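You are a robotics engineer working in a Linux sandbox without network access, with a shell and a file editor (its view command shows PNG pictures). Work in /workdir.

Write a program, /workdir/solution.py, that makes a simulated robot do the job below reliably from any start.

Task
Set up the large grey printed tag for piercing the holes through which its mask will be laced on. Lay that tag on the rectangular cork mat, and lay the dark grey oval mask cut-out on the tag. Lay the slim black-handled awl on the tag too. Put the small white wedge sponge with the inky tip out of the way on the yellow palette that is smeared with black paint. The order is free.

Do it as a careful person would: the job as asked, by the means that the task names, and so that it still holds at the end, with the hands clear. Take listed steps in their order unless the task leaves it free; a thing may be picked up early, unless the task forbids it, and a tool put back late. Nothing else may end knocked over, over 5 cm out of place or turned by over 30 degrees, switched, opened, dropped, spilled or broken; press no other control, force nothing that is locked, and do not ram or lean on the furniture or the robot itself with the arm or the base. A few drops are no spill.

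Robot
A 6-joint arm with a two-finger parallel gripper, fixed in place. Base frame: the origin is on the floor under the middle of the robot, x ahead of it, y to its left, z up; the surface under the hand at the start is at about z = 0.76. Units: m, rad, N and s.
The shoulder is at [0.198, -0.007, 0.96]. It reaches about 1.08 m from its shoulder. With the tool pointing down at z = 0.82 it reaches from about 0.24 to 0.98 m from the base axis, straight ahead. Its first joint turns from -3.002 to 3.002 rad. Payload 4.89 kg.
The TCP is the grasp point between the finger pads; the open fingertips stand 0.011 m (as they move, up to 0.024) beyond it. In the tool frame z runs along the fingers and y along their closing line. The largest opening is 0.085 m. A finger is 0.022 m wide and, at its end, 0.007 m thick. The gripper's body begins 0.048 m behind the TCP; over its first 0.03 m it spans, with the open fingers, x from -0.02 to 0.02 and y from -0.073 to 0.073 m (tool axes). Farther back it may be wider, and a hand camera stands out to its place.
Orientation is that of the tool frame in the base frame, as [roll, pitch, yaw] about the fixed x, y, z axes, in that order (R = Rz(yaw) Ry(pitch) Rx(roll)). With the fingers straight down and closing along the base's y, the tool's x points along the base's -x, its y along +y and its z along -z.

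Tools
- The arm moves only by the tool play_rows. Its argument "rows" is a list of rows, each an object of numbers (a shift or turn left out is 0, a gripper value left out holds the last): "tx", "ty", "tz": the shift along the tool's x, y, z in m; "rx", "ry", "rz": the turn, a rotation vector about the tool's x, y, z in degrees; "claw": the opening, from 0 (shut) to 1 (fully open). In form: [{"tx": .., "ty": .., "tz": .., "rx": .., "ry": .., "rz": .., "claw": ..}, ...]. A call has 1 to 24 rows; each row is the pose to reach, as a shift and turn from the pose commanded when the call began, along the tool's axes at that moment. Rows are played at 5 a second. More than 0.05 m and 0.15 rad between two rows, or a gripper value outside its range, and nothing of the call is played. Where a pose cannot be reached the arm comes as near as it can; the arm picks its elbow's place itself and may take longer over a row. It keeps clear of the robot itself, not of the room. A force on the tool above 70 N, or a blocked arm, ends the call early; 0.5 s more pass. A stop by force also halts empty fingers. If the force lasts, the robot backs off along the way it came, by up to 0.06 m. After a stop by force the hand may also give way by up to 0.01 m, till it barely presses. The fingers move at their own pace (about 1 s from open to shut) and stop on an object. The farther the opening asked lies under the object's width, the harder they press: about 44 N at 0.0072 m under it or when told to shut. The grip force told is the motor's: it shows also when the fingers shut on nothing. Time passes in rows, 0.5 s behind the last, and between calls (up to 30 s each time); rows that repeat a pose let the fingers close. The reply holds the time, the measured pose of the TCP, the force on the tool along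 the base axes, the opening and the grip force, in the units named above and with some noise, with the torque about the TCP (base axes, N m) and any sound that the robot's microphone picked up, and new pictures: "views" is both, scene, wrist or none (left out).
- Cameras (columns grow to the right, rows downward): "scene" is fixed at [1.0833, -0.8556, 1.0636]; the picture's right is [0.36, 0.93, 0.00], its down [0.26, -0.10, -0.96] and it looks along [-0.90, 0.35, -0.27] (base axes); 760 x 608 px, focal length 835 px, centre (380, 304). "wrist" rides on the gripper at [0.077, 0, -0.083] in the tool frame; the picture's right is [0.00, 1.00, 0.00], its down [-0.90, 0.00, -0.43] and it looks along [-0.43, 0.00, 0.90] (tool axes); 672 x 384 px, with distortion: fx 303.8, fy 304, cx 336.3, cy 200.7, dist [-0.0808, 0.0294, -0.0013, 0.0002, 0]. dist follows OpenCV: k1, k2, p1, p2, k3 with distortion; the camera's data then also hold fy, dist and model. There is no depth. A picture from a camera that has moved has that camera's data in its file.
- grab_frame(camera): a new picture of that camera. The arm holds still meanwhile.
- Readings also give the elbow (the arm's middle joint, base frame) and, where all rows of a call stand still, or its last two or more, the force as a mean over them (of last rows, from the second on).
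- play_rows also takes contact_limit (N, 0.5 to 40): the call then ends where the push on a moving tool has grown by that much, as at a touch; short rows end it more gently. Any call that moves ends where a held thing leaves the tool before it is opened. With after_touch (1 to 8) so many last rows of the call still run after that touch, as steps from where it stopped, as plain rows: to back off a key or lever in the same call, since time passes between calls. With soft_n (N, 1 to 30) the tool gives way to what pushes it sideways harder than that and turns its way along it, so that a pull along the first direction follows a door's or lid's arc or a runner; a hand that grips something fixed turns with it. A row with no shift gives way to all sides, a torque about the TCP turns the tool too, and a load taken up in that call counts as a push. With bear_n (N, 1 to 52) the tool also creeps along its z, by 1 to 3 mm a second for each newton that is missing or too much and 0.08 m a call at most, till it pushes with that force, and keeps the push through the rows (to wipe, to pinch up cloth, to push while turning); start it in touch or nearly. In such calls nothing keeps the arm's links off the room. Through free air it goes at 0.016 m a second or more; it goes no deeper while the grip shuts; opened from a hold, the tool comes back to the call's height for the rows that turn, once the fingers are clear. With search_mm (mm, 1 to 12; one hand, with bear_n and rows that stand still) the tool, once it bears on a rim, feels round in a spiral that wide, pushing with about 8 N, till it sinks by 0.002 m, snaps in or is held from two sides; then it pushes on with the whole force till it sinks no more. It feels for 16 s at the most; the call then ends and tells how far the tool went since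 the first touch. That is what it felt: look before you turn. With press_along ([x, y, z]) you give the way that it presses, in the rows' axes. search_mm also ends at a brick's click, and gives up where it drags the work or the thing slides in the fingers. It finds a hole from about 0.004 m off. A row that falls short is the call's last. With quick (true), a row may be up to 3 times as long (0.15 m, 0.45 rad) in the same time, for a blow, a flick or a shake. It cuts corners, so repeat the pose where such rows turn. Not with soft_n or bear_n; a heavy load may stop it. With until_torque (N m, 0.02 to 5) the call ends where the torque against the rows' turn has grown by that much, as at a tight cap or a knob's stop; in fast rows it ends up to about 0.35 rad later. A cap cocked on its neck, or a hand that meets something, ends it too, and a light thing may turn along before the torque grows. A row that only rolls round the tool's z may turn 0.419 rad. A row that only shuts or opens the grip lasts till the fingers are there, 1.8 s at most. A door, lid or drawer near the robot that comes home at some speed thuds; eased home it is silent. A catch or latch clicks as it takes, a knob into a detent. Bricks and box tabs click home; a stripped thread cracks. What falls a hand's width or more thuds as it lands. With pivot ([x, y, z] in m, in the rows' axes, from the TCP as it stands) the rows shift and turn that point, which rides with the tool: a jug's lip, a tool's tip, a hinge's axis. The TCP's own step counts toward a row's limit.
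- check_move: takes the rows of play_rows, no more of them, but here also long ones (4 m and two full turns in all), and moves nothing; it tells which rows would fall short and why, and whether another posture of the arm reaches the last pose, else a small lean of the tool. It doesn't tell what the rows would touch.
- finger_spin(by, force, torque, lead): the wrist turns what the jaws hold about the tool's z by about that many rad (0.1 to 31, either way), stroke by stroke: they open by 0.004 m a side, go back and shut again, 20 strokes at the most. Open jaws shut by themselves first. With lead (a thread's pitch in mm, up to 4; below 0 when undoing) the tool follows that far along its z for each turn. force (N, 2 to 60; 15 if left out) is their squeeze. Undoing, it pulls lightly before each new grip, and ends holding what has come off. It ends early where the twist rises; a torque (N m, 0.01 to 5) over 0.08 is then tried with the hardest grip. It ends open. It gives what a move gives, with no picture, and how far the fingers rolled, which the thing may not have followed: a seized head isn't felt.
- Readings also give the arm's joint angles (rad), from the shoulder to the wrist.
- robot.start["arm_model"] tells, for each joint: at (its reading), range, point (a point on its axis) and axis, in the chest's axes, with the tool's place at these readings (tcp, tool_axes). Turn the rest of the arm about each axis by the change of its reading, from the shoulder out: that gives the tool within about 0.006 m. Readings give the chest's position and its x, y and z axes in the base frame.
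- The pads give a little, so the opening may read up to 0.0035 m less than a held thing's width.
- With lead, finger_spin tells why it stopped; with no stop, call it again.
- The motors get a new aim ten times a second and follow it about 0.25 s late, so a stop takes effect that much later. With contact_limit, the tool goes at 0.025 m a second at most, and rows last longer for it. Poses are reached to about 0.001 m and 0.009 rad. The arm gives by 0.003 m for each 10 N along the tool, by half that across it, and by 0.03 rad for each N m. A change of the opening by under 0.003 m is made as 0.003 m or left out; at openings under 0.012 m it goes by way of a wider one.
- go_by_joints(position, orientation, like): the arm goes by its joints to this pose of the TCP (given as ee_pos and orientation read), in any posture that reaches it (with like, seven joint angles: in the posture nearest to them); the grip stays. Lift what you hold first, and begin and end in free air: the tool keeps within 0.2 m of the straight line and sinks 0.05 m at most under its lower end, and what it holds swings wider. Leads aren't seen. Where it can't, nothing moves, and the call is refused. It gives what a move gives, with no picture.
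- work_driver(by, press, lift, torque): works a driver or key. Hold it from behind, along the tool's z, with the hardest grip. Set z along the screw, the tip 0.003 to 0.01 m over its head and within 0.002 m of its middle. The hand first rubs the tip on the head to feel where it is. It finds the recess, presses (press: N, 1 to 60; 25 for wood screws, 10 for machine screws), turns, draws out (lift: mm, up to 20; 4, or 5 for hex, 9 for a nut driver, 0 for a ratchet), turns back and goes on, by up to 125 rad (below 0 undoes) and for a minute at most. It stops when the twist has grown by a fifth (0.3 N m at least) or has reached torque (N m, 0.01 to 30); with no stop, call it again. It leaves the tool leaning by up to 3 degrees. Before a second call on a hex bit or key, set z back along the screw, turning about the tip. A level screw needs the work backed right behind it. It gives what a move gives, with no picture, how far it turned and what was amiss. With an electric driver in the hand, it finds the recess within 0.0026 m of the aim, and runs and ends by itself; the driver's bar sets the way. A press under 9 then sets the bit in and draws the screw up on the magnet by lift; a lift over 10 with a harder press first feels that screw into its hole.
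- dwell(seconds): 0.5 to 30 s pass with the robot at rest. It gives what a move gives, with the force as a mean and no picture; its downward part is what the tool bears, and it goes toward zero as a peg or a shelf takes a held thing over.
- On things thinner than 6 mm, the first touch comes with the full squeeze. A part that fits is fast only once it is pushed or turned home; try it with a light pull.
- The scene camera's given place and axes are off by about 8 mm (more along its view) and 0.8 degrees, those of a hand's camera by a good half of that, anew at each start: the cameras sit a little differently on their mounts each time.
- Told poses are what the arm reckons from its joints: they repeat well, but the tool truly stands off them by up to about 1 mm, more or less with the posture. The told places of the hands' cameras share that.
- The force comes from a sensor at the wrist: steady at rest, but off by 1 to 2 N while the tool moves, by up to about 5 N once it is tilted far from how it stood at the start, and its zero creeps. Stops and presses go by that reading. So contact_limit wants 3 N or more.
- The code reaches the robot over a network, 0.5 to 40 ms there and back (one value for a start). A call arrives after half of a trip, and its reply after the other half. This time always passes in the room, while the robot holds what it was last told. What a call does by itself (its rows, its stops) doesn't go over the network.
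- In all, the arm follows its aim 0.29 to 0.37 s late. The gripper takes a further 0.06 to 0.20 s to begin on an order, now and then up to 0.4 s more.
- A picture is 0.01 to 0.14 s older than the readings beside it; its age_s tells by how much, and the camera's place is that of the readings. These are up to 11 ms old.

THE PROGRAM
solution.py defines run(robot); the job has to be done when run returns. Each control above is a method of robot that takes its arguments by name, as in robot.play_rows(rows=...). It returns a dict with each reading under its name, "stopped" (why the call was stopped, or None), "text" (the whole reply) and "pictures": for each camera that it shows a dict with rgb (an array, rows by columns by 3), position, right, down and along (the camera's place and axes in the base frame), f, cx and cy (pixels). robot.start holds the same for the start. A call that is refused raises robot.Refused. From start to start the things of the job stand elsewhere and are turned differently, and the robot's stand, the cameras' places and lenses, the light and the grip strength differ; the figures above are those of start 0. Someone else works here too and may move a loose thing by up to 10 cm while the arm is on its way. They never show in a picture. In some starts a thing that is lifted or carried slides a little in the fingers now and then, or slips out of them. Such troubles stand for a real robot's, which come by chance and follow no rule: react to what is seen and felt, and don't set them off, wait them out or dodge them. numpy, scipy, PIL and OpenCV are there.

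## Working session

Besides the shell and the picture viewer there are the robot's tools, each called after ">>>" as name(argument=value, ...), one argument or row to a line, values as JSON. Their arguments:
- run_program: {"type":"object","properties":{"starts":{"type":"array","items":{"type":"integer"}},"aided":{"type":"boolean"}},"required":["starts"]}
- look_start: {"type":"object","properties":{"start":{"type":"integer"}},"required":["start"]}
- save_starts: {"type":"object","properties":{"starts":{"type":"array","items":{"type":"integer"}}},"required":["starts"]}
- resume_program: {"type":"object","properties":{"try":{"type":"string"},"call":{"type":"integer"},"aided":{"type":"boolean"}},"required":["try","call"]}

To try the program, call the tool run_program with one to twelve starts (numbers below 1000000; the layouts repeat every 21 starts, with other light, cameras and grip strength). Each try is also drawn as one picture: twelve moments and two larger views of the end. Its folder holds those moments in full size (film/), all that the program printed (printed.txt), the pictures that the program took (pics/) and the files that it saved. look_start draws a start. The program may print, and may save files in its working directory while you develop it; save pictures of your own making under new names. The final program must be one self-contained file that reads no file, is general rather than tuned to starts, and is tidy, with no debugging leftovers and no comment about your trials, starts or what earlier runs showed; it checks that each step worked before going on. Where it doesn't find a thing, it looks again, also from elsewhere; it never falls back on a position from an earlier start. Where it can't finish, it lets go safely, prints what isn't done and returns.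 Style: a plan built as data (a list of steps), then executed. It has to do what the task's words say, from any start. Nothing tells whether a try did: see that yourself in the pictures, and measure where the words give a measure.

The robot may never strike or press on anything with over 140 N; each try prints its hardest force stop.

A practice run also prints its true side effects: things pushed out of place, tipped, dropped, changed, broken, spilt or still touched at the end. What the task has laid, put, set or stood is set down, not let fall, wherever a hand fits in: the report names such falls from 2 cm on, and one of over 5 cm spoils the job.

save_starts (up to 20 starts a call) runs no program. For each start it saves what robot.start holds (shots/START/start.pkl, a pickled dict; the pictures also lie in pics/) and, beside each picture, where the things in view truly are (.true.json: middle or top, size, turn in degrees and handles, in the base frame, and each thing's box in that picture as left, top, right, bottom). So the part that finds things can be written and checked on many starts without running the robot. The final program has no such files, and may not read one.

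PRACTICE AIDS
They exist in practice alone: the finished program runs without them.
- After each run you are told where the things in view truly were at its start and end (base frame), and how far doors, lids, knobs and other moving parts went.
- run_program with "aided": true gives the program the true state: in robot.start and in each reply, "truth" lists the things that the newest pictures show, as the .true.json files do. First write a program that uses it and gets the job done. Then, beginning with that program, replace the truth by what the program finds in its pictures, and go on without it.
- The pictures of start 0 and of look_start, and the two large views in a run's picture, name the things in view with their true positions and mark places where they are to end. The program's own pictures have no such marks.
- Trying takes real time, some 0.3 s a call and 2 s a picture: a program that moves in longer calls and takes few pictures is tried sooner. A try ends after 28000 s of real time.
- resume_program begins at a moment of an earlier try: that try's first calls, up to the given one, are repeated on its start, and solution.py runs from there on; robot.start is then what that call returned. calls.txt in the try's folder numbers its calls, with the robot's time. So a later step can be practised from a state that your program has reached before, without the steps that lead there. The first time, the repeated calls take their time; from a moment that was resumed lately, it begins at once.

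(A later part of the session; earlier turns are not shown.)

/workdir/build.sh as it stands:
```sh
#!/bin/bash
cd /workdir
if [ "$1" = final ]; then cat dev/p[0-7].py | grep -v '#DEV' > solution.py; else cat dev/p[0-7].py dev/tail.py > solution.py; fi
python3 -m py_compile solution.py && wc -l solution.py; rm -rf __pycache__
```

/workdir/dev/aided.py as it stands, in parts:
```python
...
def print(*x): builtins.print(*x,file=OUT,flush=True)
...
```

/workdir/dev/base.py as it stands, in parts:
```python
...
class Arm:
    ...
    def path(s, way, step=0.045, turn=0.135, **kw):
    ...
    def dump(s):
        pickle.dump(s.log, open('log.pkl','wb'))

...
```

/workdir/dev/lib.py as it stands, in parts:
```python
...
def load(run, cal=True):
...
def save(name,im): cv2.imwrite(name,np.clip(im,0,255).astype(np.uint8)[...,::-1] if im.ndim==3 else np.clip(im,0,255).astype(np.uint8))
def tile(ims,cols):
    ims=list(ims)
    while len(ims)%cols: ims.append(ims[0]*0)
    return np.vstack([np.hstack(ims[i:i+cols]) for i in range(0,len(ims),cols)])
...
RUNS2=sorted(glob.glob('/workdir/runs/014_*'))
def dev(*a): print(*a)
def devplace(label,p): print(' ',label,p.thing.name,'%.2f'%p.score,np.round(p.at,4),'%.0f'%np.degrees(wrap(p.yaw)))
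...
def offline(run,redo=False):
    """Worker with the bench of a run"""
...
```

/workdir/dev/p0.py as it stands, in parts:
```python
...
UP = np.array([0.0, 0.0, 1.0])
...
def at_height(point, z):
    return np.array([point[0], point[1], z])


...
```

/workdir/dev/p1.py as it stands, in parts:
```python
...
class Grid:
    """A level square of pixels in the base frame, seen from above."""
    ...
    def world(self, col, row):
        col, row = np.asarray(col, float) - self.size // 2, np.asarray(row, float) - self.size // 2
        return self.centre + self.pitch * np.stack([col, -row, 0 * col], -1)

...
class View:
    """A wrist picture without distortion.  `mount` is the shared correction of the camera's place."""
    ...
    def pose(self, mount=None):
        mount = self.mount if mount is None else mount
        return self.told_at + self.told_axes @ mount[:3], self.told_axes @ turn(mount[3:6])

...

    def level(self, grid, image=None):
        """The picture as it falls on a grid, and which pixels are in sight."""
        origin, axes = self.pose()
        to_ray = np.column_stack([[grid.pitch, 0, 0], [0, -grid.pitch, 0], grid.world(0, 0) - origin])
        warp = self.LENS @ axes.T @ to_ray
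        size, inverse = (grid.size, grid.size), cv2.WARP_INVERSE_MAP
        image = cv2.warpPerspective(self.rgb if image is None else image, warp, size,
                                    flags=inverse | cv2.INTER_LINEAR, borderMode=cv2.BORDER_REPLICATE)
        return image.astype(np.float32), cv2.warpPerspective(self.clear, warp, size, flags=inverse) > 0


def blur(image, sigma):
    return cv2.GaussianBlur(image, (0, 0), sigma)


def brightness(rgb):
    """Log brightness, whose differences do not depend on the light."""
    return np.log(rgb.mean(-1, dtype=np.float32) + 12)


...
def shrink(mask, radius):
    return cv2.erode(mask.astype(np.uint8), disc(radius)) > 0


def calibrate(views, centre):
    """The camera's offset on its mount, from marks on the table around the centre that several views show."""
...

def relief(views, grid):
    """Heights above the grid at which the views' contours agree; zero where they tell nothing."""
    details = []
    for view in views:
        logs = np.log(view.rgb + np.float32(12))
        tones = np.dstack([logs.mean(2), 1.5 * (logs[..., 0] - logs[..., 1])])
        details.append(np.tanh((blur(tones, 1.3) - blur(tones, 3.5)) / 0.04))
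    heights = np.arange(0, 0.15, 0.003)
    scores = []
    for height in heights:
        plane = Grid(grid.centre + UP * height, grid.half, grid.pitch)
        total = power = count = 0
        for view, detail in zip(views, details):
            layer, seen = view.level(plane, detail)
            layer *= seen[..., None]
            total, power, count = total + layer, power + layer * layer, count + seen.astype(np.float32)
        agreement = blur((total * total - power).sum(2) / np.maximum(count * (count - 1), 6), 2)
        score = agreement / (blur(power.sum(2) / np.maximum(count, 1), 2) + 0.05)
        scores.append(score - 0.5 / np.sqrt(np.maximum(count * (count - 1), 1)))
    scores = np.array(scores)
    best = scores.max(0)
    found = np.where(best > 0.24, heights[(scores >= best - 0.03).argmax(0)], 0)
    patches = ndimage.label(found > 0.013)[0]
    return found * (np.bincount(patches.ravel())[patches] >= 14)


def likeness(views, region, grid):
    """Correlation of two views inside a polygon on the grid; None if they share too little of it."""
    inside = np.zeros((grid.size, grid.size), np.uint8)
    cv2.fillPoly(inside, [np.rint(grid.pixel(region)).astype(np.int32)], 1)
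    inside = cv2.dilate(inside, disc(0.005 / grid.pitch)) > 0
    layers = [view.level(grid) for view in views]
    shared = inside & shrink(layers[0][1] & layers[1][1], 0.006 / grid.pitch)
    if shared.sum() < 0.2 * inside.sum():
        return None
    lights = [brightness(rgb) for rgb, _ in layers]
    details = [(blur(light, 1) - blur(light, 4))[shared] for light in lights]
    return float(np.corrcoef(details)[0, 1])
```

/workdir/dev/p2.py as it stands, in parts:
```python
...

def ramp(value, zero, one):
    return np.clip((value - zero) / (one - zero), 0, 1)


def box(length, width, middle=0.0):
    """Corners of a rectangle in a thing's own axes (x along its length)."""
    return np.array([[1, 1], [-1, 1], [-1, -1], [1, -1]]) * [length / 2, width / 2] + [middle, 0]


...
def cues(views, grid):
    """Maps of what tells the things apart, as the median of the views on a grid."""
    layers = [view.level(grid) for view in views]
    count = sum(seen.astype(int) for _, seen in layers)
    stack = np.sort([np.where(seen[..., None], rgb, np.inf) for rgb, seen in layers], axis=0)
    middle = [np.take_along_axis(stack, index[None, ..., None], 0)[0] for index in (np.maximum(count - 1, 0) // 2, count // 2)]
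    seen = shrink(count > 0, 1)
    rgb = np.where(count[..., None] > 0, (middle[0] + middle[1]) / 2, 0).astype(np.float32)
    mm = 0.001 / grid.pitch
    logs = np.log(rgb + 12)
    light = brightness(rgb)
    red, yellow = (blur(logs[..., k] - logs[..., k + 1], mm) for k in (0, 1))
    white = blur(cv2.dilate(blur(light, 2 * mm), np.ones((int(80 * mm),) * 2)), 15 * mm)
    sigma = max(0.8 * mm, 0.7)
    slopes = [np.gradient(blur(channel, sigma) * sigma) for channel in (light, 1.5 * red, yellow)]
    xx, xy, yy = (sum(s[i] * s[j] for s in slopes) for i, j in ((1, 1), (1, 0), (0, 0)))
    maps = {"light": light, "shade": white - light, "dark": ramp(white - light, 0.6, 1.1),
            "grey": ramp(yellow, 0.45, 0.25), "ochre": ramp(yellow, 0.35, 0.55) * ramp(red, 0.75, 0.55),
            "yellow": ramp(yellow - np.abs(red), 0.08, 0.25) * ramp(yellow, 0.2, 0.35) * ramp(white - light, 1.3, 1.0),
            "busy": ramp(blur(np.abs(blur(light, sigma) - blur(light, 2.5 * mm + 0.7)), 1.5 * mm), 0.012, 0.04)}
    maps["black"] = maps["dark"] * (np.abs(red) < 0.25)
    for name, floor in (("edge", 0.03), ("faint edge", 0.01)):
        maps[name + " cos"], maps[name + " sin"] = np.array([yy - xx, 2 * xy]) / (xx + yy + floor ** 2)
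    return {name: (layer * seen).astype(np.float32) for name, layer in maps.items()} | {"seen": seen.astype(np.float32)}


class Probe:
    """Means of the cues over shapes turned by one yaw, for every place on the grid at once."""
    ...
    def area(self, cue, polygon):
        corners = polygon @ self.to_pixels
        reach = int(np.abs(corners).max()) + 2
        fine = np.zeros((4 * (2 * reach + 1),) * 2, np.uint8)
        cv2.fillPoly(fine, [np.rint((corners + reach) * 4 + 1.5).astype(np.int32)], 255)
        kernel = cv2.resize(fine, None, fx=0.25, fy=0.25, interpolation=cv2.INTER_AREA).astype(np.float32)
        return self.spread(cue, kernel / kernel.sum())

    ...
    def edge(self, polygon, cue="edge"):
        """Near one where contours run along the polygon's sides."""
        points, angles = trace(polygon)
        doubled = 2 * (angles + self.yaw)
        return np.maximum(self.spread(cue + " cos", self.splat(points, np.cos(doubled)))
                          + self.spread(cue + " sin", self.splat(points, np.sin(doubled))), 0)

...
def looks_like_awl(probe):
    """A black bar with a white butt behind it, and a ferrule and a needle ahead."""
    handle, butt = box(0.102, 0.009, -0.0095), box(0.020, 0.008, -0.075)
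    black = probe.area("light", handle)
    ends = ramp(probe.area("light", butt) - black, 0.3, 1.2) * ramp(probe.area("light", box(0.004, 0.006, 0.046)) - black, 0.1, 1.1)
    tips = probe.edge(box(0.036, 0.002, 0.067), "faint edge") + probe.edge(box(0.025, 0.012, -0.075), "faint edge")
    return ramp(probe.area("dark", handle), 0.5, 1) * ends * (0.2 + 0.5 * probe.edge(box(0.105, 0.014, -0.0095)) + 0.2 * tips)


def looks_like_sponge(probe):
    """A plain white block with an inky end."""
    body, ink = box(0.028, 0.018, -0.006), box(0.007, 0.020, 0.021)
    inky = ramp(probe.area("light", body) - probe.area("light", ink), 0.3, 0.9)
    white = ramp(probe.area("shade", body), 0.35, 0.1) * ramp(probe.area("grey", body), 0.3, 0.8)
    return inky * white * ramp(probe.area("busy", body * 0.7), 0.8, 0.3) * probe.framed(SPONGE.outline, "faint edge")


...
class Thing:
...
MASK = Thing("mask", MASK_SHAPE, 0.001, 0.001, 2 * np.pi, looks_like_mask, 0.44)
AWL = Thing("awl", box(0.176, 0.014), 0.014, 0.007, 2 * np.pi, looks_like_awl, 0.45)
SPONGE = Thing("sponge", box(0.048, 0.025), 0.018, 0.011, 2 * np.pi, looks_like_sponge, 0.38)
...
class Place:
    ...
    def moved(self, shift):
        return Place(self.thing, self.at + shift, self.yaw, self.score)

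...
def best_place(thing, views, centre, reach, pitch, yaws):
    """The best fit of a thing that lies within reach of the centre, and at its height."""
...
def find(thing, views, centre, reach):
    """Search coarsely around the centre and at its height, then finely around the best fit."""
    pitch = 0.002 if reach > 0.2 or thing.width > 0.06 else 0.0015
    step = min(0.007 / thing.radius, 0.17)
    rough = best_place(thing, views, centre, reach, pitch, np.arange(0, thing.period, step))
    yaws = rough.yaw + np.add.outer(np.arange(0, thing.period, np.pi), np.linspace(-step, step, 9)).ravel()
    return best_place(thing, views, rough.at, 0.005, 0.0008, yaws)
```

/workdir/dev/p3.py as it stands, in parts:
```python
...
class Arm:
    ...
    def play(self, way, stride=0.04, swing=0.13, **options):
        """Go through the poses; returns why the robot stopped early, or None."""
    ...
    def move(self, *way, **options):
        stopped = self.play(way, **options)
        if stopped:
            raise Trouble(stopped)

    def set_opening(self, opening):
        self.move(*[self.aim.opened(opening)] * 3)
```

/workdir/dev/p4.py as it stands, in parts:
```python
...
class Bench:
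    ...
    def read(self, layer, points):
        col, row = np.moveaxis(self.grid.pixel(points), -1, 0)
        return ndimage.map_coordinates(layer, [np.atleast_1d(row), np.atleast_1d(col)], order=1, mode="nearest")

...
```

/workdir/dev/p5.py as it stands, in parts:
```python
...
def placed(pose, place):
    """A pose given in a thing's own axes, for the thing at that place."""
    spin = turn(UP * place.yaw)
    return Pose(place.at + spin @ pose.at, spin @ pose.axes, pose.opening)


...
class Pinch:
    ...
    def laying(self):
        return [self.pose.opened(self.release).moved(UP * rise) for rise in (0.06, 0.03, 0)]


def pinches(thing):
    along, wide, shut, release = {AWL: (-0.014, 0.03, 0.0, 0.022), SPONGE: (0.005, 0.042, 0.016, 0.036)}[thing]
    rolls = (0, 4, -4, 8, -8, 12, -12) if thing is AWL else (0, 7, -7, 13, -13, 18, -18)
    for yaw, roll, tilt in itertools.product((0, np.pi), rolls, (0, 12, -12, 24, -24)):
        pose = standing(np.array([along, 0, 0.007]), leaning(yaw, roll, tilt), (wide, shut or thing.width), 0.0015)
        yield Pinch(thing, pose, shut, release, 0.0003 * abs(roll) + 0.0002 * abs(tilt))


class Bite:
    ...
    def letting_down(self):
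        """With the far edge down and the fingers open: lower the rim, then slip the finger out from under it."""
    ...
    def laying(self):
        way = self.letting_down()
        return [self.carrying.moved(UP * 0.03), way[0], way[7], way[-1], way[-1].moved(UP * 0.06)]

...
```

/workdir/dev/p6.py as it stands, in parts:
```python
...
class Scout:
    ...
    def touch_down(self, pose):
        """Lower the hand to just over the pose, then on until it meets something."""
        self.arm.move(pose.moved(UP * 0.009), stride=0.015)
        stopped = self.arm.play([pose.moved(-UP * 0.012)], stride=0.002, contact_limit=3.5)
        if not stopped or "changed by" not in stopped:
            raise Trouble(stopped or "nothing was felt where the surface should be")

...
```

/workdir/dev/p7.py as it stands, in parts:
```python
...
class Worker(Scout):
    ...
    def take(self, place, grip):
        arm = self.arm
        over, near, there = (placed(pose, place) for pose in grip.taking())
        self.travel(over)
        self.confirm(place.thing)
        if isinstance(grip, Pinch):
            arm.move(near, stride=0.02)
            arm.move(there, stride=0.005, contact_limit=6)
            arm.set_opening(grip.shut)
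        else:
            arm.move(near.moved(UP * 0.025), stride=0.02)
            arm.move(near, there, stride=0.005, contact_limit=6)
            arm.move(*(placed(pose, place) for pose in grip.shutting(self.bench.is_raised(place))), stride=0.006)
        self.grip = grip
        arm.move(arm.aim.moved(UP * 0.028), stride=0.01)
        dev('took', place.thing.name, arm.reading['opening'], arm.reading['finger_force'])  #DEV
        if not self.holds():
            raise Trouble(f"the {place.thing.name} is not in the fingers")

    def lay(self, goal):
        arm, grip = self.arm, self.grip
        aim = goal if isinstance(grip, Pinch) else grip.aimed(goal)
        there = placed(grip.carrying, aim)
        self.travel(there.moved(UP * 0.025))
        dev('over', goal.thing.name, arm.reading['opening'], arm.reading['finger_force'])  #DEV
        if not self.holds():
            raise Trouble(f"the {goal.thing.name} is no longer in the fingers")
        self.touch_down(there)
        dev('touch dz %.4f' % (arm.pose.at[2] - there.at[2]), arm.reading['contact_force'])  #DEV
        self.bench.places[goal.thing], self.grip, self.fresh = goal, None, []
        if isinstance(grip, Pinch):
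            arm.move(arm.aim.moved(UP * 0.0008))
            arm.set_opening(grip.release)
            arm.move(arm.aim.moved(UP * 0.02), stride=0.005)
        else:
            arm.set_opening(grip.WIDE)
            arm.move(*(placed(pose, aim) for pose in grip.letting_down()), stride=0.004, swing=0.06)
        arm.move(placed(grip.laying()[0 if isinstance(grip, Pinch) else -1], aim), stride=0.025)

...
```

View /tmp/b.png

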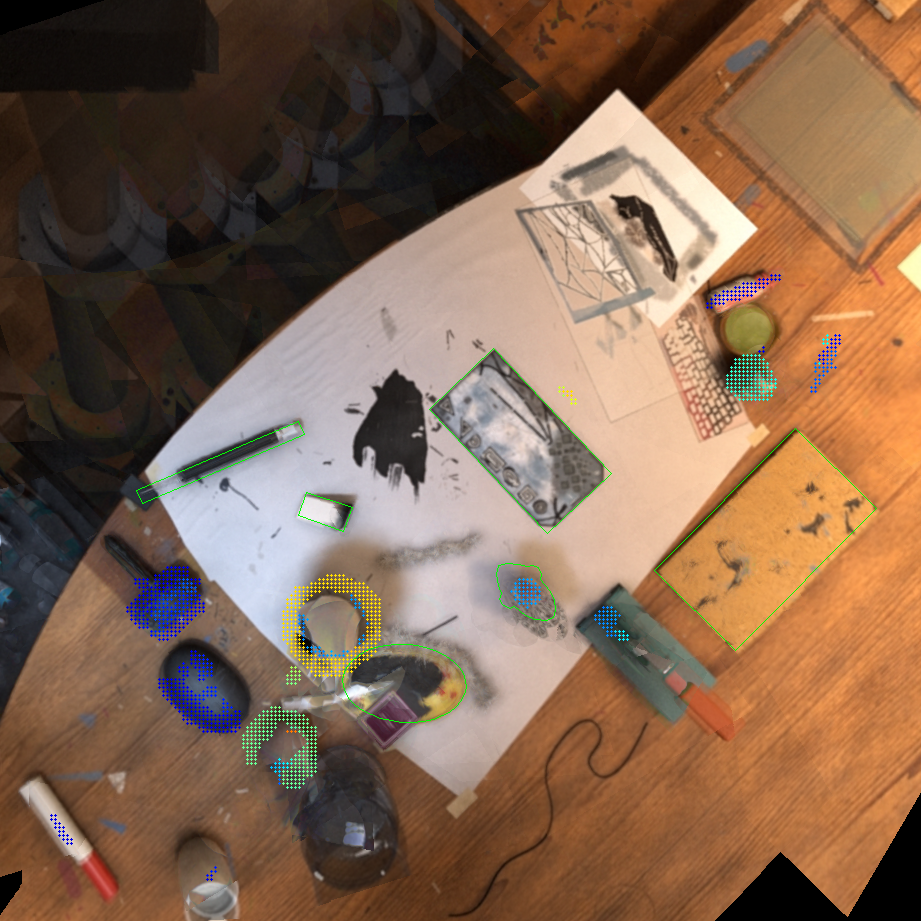

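View /tmp/a.png

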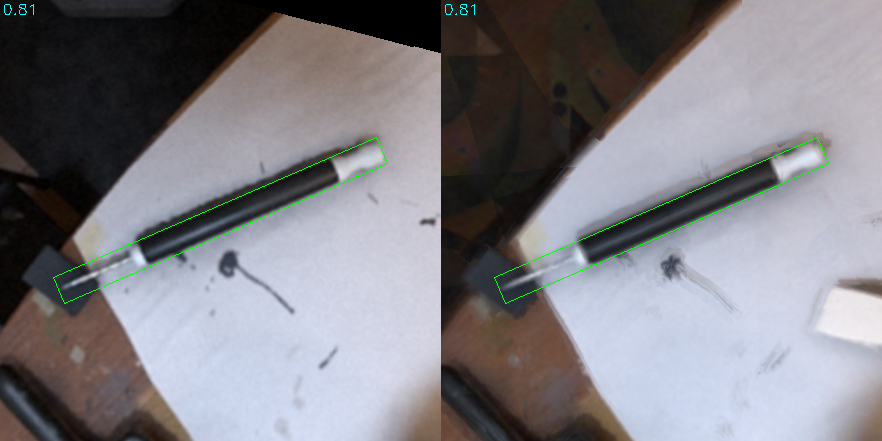

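```bash
cd /workdir && cat > /tmp/t3.py <<'E'
exec(open('/workdir/dev/lib.py').read())
import warnings; warnings.simplefilter('ignore')
def getV(run):
    L=pickle.load(open(run+'/log.pkl','rb')); mount=np.zeros(6)
    V=[View(l['pic'],mount,l['opening']) for l in L if l['tag']=='survey']
    T={}
    for l in L:
        if l['tag']=='survey': T.update({t['name']:t for t in l.get('truth') or []})
    c=at_height(T['printed tag'].get('centre',T['printed tag'].get('top')),0.76)+[-0.03,-0.08,0]
    if not os.path.exists(run+'/cal.pkl'): pickle.dump(calibrate(V,c),open(run+'/cal.pkl','wb'))
    mount[:]=pickle.load(open(run+'/cal.pkl','rb'))
    return V,c,T
def show(V,g,H):
    st=np.array([np.where(s[...,None],a,np.nan) for a,s in [v.level(g) for v in V]],np.float32)
    rgb=np.nan_to_num(np.nanmedian(st,0)).astype(np.uint8)
    col=cv2.applyColorMap(np.uint8(np.clip(H/0.15,0,1)*255),cv2.COLORMAP_JET)[...,::-1]
    return np.where((H>0.013)[...,None],col,rgb*0.6)
E
cat > /tmp/t4.py <<'E'
exec(open('/tmp/t3.py').read())
def relief2(views, grid):
    tones=[]
    for view in views:
        logs = np.log(view.rgb + np.float32(12))
        tones.append(np.dstack([logs.mean(2), 1.5 * (logs[..., 0] - logs[..., 1])]))
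    details=[np.tanh((blur(t, 1.3) - blur(t, 3.5)) / 0.04) for t in tones]
    wide=Grid(grid.centre,grid.half+0.16,grid.pitch)
    def med(ims):
        return np.nan_to_num(np.nanmedian([np.where(s[...,None],a,np.nan) for a,s in (v.level(wide,im) for v,im in zip(views,ims))],0))
    M=med(details); Tn=med(tones)
    flags=[]
    for k,view in enumerate(views):
        origin, axes = view.pose()
        warp = view.LENS @ axes.T @ np.column_stack([[wide.pitch, 0, 0], [0, -wide.pitch, 0], wide.world(0, 0) - origin])
        m=cv2.warpPerspective(M,warp,view.SIZE); t=cv2.warpPerspective(Tn,warp,view.SIZE)
        d=details[k]
        expl=blur((d*m).sum(2),2.5)/(np.sqrt(blur((d*d).sum(2),2.5)*blur((m*m).sum(2),2.5))+0.02)
        details[k]=d*ramp(expl,0.75,0.45)[...,None].astype(np.float32)
        diff=blur(tones[k],1.5)-blur(t,1); diff-=np.median(diff[view.clear>0],0)
        flags.append(ramp(np.abs(diff).sum(2),0.2,0.4).astype(np.float32))
    heights = np.arange(0, 0.15, 0.003); scores=[]; hull=[]
    for height in heights:
        plane = Grid(grid.centre + UP * height, grid.half, grid.pitch)
        total = power = count = odd = 0
        for view, detail, flag in zip(views, details, flags):
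            layer, seen = view.level(plane, np.dstack([detail,flag]))
            layer *= seen[..., None]; odd=odd+layer[...,2]; layer=layer[...,:2]
            total, power, count = total + layer, power + layer * layer, count + seen.astype(np.float32)
        agreement = blur((total * total - power).sum(2) / np.maximum(count * (count - 1), 6), 2)
        score = agreement / (blur(power.sum(2) / np.maximum(count, 1), 2) + 0.05)
        scores.append(score - 0.5 / np.sqrt(np.maximum(count * (count - 1), 1)))
        hull.append(blur(odd/(count+1),1.5))
    scores = np.array(scores); best = scores.max(0)
    found = np.where(best > 0.24, heights[(scores >= best - 0.03).argmax(0)], 0)
    patches = ndimage.label(found > 0.013)[0]
    hull=np.array(hull)
    return found * (np.bincount(patches.ravel())[patches] >= 14), (heights[:,None,None]*(hull>0.55)).max(0), flags
out=[]
for run in ['/workdir/runs/016_start15']+RUNS2[1:3]:
    V,c,T=getV(run); g=Grid(c,0.4,0.002)
    t=time.time(); a,b,fl=relief2(V,g); print(time.time()-t)
    out+=[show(V,g,relief(V,g)),show(V,g,a),show(V,g,b)]
save('/tmp/b.png',tile(out,3))
E
python3 /tmp/t4.py
```

```text
9.174286365509033
7.336815595626831
7.456860303878784
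```

View /tmp/b.png

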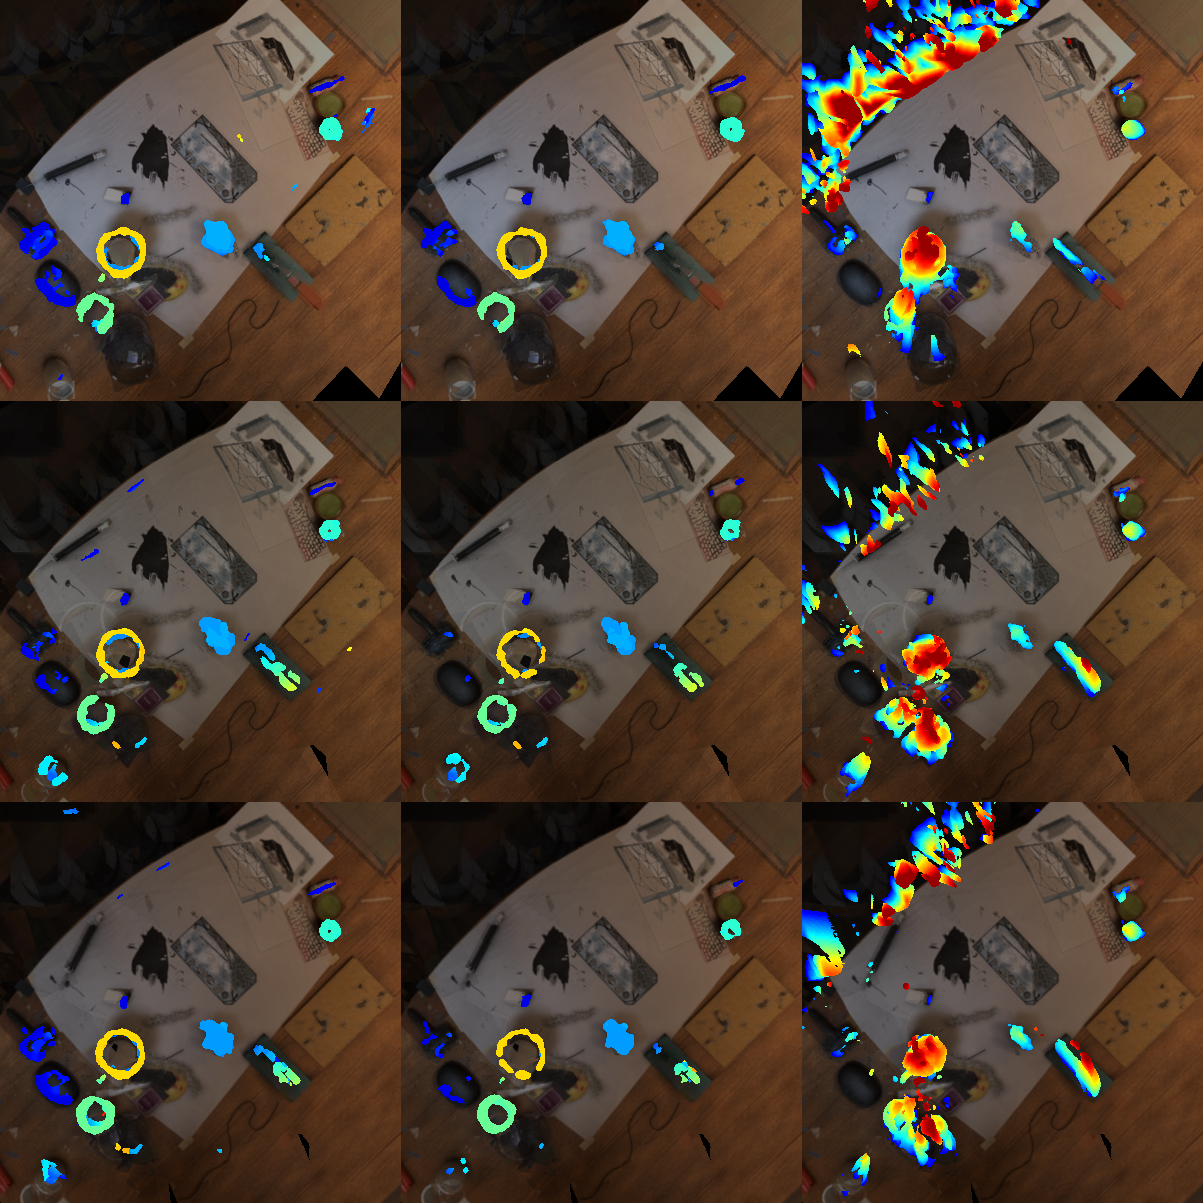

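```bash
cd /workdir && python3 - <<'E'
p='dev/p1.py'; s=open(p).read()
old=s[s.index("    def level(self, grid, image=None):"):s.index("def blur(image, sigma):")]
new='''    def warp(self, grid):
        """The homography from a grid's pixels to the picture's."""
        origin, axes = self.pose()
        return self.LENS @ axes.T @ np.column_stack([[grid.pitch, 0, 0], [0, -grid.pitch, 0], grid.world(0, 0) - origin])

    def level(self, grid, image=None):
        """The picture as it falls on a grid, and which pixels are in sight."""
        warp, size, inverse = self.warp(grid), (grid.size, grid.size), cv2.WARP_INVERSE_MAP
        image = cv2.warpPerspective(self.rgb if image is None else image, warp, size,
                                    flags=inverse | cv2.INTER_LINEAR, borderMode=cv2.BORDER_REPLICATE)
        return image.astype(np.float32), cv2.warpPerspective(self.clear, warp, size, flags=inverse) > 0


def median(layers):
    """The median of levelled pictures where they are in sight, and where any of them is."""
    count = sum(seen.astype(int) for _, seen in layers)[..., None]
    stack = np.sort([np.where(seen[..., None], image, np.inf) for image, seen in layers], axis=0)
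    low, high = (np.take_along_axis(stack, index[None], 0)[0] for index in (np.maximum(count - 1, 0) // 2, count // 2))
    return np.where(count > 0, (low + high) / 2, 0).astype(np.float32), count[..., 0] > 0


'''
s=s.replace(old,new)
old=s[s.index("def relief(views, grid):"):s.index("    heights = np.arange(0, 0.15, 0.003)")]
new='''def raised_contours(views, grid):
    """Each view's contours, without those that lie flat on the grid's plane."""
    details = []
    for view in views:
        logs = np.log(view.rgb + np.float32(12))
        tones = np.dstack([logs.mean(2), 1.5 * (logs[..., 0] - logs[..., 1])])
        details.append(np.tanh((blur(tones, 1.3) - blur(tones, 3.5)) / 0.04))
    flat = median([view.level(grid, detail) for view, detail in zip(views, details)])[0]
    for view, own in zip(views, details):
        shared = cv2.warpPerspective(flat, view.warp(grid), view.SIZE)
        both, first, second = (blur((a * b).sum(2), 2.5) for a, b in ((own, shared), (own, own), (shared, shared)))
        yield own * ramp(both / (np.sqrt(first * second) + 0.02), 0.75, 0.45)[..., None]


def relief(views, grid):
    """Heights above the grid at which the views' contours agree; zero where they tell nothing."""
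    details = list(raised_contours(views, Grid(grid.centre, grid.half + 0.15, grid.pitch)))
'''
s=s.replace(old,new)
s=s.replace('''def brightness(rgb):''','''def ramp(value, zero, one):
    return np.clip((value - zero) / (one - zero), 0, 1)


def brightness(rgb):''')
open(p,'w').write(s)
p='dev/p2.py'; s=open(p).read()
s=s.replace('''def ramp(value, zero, one):
    return np.clip((value - zero) / (one - zero), 0, 1)


''','')
old=s[s.index("    layers = [view.level(grid) for view in views]"):s.index("    mm = 0.001 / grid.pitch")]
s=s.replace(old,'''    rgb, seen = median([view.level(grid) for view in views])
    seen = shrink(seen, 1)
''')
open(p,'w').write(s)
p='dev/p7.py'; s=open(p).read()
old=s[s.index("        self.touch_down(there)\n"):s.index("        arm.move(placed(grip.laying()")]
new='''        if isinstance(grip, Pinch):
            arm.move(there.moved(UP * 0.009), stride=0.015)
            arm.play([there], stride=0.002, contact_limit=3.5)
        else:
            self.touch_down(there)
        dev('touch dz %.4f' % (arm.pose.at[2] - there.at[2]), arm.reading['contact_force'])  #DEV
        self.bench.places[goal.thing], self.grip, self.fresh = goal, None, []
        if isinstance(grip, Pinch):
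            arm.set_opening(grip.release)
            arm.move(arm.aim.moved(UP * 0.02), stride=0.005)
        else:
            arm.set_opening(grip.WIDE)
            arm.move(*(placed(pose, aim) for pose in grip.letting_down()), stride=0.004, swing=0.06)
'''
s=s.replace(old,new)
open(p,'w').write(s)
E
cat > /tmp/t2.py <<'E'
exec(open('/workdir/dev/lib.py').read())
w,L,V=offline('016_start15',True)
a=w.bench.places[AWL]
def terms(views,place):
    g=Grid(place.at+UP*AWL.rise,0.12,0.0008); pr=Probe(cues(views,g),g.pitch,place.yaw); c=g.size//2
    handle, butt = box(0.102, 0.009, -0.0095), box(0.020, 0.008, -0.075)
    black = pr.area("light", handle)
    print([round(float(x[c,c]),2) for x in (pr.area("light", butt) - black, pr.area("light", box(0.004, 0.006, 0.046)) - black, pr.edge(box(0.036, 0.002, 0.067), "faint edge"),pr.edge(box(0.025, 0.012, -0.075), "faint edge"),pr.edge(box(0.105, 0.014, -0.0095)),AWL.judge(pr))])
v=[L[21]['view']]
terms(v,a); p=find(AWL,v,a.at,0.13); devplace('',p); terms(v,p)
p=best_place(AWL,v,a.at,0.005,0.0008,a.yaw+np.linspace(-.05,.05,9)); devplace('',p); terms(v,p)
E
python3 /tmp/t2.py
```

```text
  survey mat 0.93 [ 0.7364 -0.6863  0.7604] 45
  survey palette 0.43 [ 0.3752 -0.8299  0.7604] 176
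  survey tag 0.86 [ 0.4912 -0.5879  0.7604] 133
  survey mask 0.60 [ 0.4972 -0.7379  0.8024] -43
  survey awl 0.81 [ 0.1912 -0.6091  0.7604] -157
  survey sponge 0.61 [ 0.296  -0.6583  0.7604] -19
[1.2, 1.28, 0.62, 0.51, 0.89, 0.68]
   awl 0.72 [ 0.2069 -0.5979  0.7604] 22
[1.2, 1.21, 0.45, 0.33, 0.79, 0.72]
   awl 0.72 [ 0.1896 -0.6051  0.7604] -158
[1.2, 1.19, 0.21, 0.54, 0.83, 0.72]
```

```bash
cd /workdir && python3 - <<'E'
p='dev/p2.py'; s=open(p).read()
old=s[s.index('    """A black bar with a white butt'):s.index("def looks_like_sponge")]
new='''    """A black bar with a white butt behind it, and a ferrule and a needle ahead; its middle is the handle's."""
    handle, butt, ferrule = box(0.102, 0.009), box(0.020, 0.008, -0.0655), box(0.004, 0.006, 0.0555)
    black = probe.area("light", handle)
    ends = ramp(probe.area("light", butt) - black, 0.3, 1.2) * ramp(probe.area("light", ferrule) - black, 0.1, 1.1)
    tips = probe.edge(box(0.036, 0.002, 0.0765), "faint edge") + probe.edge(box(0.025, 0.012, -0.0655), "faint edge")
    return ramp(probe.area("dark", handle), 0.5, 1) * ends * (0.2 + 0.5 * probe.edge(box(0.105, 0.014)) + 0.2 * tips)


'''
s=s.replace(old,new).replace('Thing("awl", box(0.176, 0.014)','Thing("awl", box(0.19, 0.014)')
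open(p,'w').write(s)
p='dev/p5.py'; s=open(p).read()
s=s.replace("AWL: (-0.014, 0.03","AWL: (0.0, 0.03")
open(p,'w').write(s)
E
./build.sh
```

```text
1477 solution.py
```

>>> run_program(
  starts=[15],
  aided=true,
)

```text
start 15: the program ran to its end; ended at 384 s after 141 calls; force stops 0; side effects: none; picture: runs/017_start15/film.png
truly, at the start (base frame, m): printed tag middle [0.491, -0.588, 0.761], turned -137.0 degrees; cork piercing mat top [0.736, -0.686, 0.768], turned -135.0 degrees; mask cut-out middle [0.495, -0.735, 0.804], turned -135.0 degrees; awl middle [0.19, -0.608, 0.767], turned -157.0 degrees; wedge sponge middle [0.301, -0.659, 0.767]; paint palette middle [0.371, -0.832, 0.765], turned -135.0 degrees; painted sheet middle [0.608, -0.355, 0.76], its own corners [[0.588, -0.235, 0.76], [0.489, -0.334, 0.76], [0.629, -0.474, 0.761], [0.728, -0.375, 0.76]], 100% lying open; leaf stencil middle [0.59, -0.437, 0.761], its own corners [[0.6, -0.303, 0.761], [0.484, -0.356, 0.761], [0.58, -0.57, 0.76], [0.697, -0.518, 0.761]], 100% lying open; elastic offcut middle [0.678, -0.438, 0.761]; small glue bottle middle [0.709, -0.438, 0.768], turned -66.0 degrees
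truly, at the end (base frame, m): printed tag middle [0.736, -0.69, 0.769], turned -41.0 degrees; cork piercing mat top [0.736, -0.687, 0.768], turned -135.0 degrees; mask cut-out middle [0.748, -0.704, 0.77], turned 170.0 degrees; awl middle [0.709, -0.681, 0.776], turned -131.0 degrees; wedge sponge middle [0.374, -0.825, 0.775]; paint palette middle [0.371, -0.832, 0.765], turned -135.0 degrees; coffee mug middle [0.293, -0.783, 0.81], turned -127.0 degrees; plastic spatula middle [0.309, -0.836, 0.764], turned -135.0 degrees; plastic cup middle [0.253, -0.892, 0.797], turned -135.0 degrees; plastic card middle [0.363, -0.858, 0.767], turned -135.0 degrees; rinse jar middle [0.316, -0.93, 0.813], turned -135.0 degrees; long eyelash yarn middle [0.408, -0.803, 0.761]; cord offcut middle [0.41, -0.772, 0.761]; short eyelash yarn middle [0.398, -0.699, 0.761]; computer mouse middle [0.177, -0.831, 0.773], turned -135.0 degrees; thread spool middle [0.493, -0.733, 0.782], turned -135.0 degrees
truly, parts that move: rubber roller turns from 0 (shut) to 360 (open) degrees: -0 at the start, -0 to -0 on the way, -0 at the end; punch pin slides from 0 (shut) to 6 (open) mm: -0 at the start, -0 to -0 on the way, -0 at the end; punch lever turns from 0 (shut) to 24 (open) degrees: -0 at the start, -0 to -0 on the way, -0 at the end
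```

```bash
cd /workdir && cat runs/017_start15/out.txt
```

```text
table 0.7612 [ 0.0002  0.0008  0.0065 -0.0033 -0.0002 -0.005 ]
  survey mat 0.93 [ 0.7364 -0.6863  0.7612] 45 err 0mm
  survey palette 0.40 [ 0.3752 -0.8299  0.7612] 178 err 5mm
  survey tag 0.87 [ 0.4912 -0.5879  0.7612] 133 err 0mm
  survey mask 0.60 [ 0.4972 -0.7381  0.8032] -43 err 4mm
  survey awl 0.81 [ 0.2    -0.6051  0.7612] -157 err 10mm
  survey sponge 0.62 [ 0.296  -0.6583  0.7612] -17 err 5mm
== lay the sponge on the palette  t=61.8
  pic 15
  spot palette 0.73 [ 0.3732 -0.8307  0.7612] 2 err 3mm
  pic 16
  spot sponge 0.74 [ 0.296  -0.6576  0.7612] -17 err 5mm
plan sponge room 0.0140 cost 0.0087 grip cost 0.0048
  pic 17
confirm sponge 0.9
took sponge 0.0161 1.4
travel [ 0.384 -0.821  0.823] lift 0.00 aside 0.08 room 0.010
over sponge 0.0161 0.8
touch dz 0.0004 [-0.4, 0.8, 1.9]
     [moved call 56] wedge sponge [ 0.301 -0.659  0.767] -> [ 0.374 -0.825  0.775] None None
  pic 18
  spot palette 0.66 [ 0.3732 -0.8307  0.7612] -2 err 3mm
  spot sponge 0.80 [ 0.3817 -0.8216  0.7702] -153 err 8mm
overhang sponge -0.0167
== lay the tag on the mat  t=138.6
  pic 19
  spot mat 0.86 [ 0.7364 -0.6863  0.7612] 45 err 0mm
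  pic 20
  spot tag 0.87 [ 0.4912 -0.5887  0.7612] 133 err 1mm
slides cost 4.0 [(133, np.float64(0.205))]
  pic 21
  spot awl 0.75 [ 0.1985 -0.6013  0.7612] -158 err 11mm
  pic 22
confirm tag 0.94
   push F 0.8 z 0.7847
   push F 1.3 z 0.7845
   push F 3.8 z 0.7845
     [moved call 73] printed tag [ 0.491 -0.588  0.761] -> [ 0.421 -0.513  0.761] -137.0 0
  pic 23
  spot tag 0.85 [ 0.4215 -0.5135  0.7612] 133 err 1mm
slides cost 3.5 [(133, np.float64(0.105))]
  pic 24
  spot awl 0.72 [ 0.1977 -0.6005  0.7612] 22 err 11mm
  pic 25
confirm tag 0.98
   push F -0.2 z 0.7846
   push F 3.2 z 0.7844
   push F 3.6 z 0.7845
     [moved call 86] printed tag [ 0.421 -0.513  0.761] -> [ 0.348 -0.437  0.761] -136.0 0
  pic 26
  spot tag 0.85 [ 0.3492 -0.4381  0.7612] 133 err 2mm
plan tag room 0.0140 cost 0.0033 bite 223 -0.066 -1 lay -45
  pic 27
confirm tag 0.85
took tag 0.0012 14.8
travel [ 0.666 -0.705  0.859] lift 0.00 aside 0.00 room 0.032
over tag 0.0012 15.4
touch dz -0.0009 [-1.5, -0.7, 2.4]
     [moved call 102] printed tag [ 0.348 -0.437  0.761] -> [ 0.737 -0.689  0.769] -41.0 0
  pic 28
  spot mat 0.87 [ 0.7368 -0.6875  0.7612] 45 err 1mm
  spot tag 0.78 [ 0.7376 -0.6883  0.7692] 50 err 1mm
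overhang tag -0.0049
== lay the mask on the tag  t=269.9
  spot tag 0.78 [ 0.7376 -0.6883  0.7692] 50 err 1mm
  pic 29
  pic 30
  spot mask 0.61 [ 0.4953 -0.7375  0.8052] -43 err 3mm
plan mask room 0.0137 cost 0.0137 bite 317 0 1 lay -100
  pic 31
confirm mask 0.86
took mask 0.0007 15.3
travel [ 0.751 -0.669  0.851] lift 0.00 aside 0.04 room 0.022
over mask 0.0007 15.3
touch dz 0.0002 [-1.7, -0.8, 1.0]
     [moved call 120] mask cut-out [ 0.495 -0.735  0.804] -> [ 0.748 -0.704  0.77 ] 170.0 0
  pic 32
  spot tag 0.79 [ 0.7372 -0.6903  0.7692] 49 err 1mm
  spot mask 0.55 [ 0.7472 -0.7048  0.7702] -99 err 1mm
overhang mask -0.0119
== lay the awl on the tag  t=314.2
  spot tag 0.79 [ 0.7372 -0.6903  0.7692] 49 err 1mm
  pic 33
  spot awl 0.71 [ 0.1985 -0.6012  0.7612] -158 err 11mm
plan awl room 0.0140 cost 0.0077 grip cost 0.0024
  pic 34
confirm awl 0.82
took awl 0.0139 22.1
travel [ 0.714 -0.67   0.823] lift 0.00 aside 0.04 room 0.022
over awl 0.0139 22.0
touch dz 0.0005 [0.2, 0.8, 0.9]
     [moved call 139] awl [ 0.19  -0.608  0.767] -> [ 0.709 -0.681  0.776] -131.0 9
  pic 35
  spot tag 0.78 [ 0.7372 -0.6903  0.7692] 49 err 1mm
  spot awl 0.63 [ 0.7168 -0.6734  0.7702] -132 err 11mm
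overhang awl -0.0128
== lay the sponge on the palette  t=372.1
  pic 36
  spot palette 0.69 [ 0.3732 -0.8307  0.7612] 0 err 3mm
  spot sponge 0.79 [ 0.3818 -0.8223  0.7702] -153 err 8mm
overhang sponge -0.0177
== lay the tag on the mat  t=384.4
  spot mat 0.84 [ 0.7368 -0.6875  0.7612] 45 err 1mm
  spot tag 0.78 [ 0.7372 -0.6903  0.7692] 49 err 1mm
overhang tag -0.0053
== lay the mask on the tag  t=384.4
  spot tag 0.78 [ 0.7372 -0.6903  0.7692] 49 err 1mm
  spot mask 0.50 [ 0.7472 -0.7048  0.7702] -99 err 1mm
overhang mask -0.0119
== lay the awl on the tag  t=384.4
  spot tag 0.78 [ 0.7372 -0.6903  0.7692] 49 err 1mm
  spot awl 0.63 [ 0.7168 -0.6734  0.7702] -132 err 11mm
overhang awl -0.0128
```

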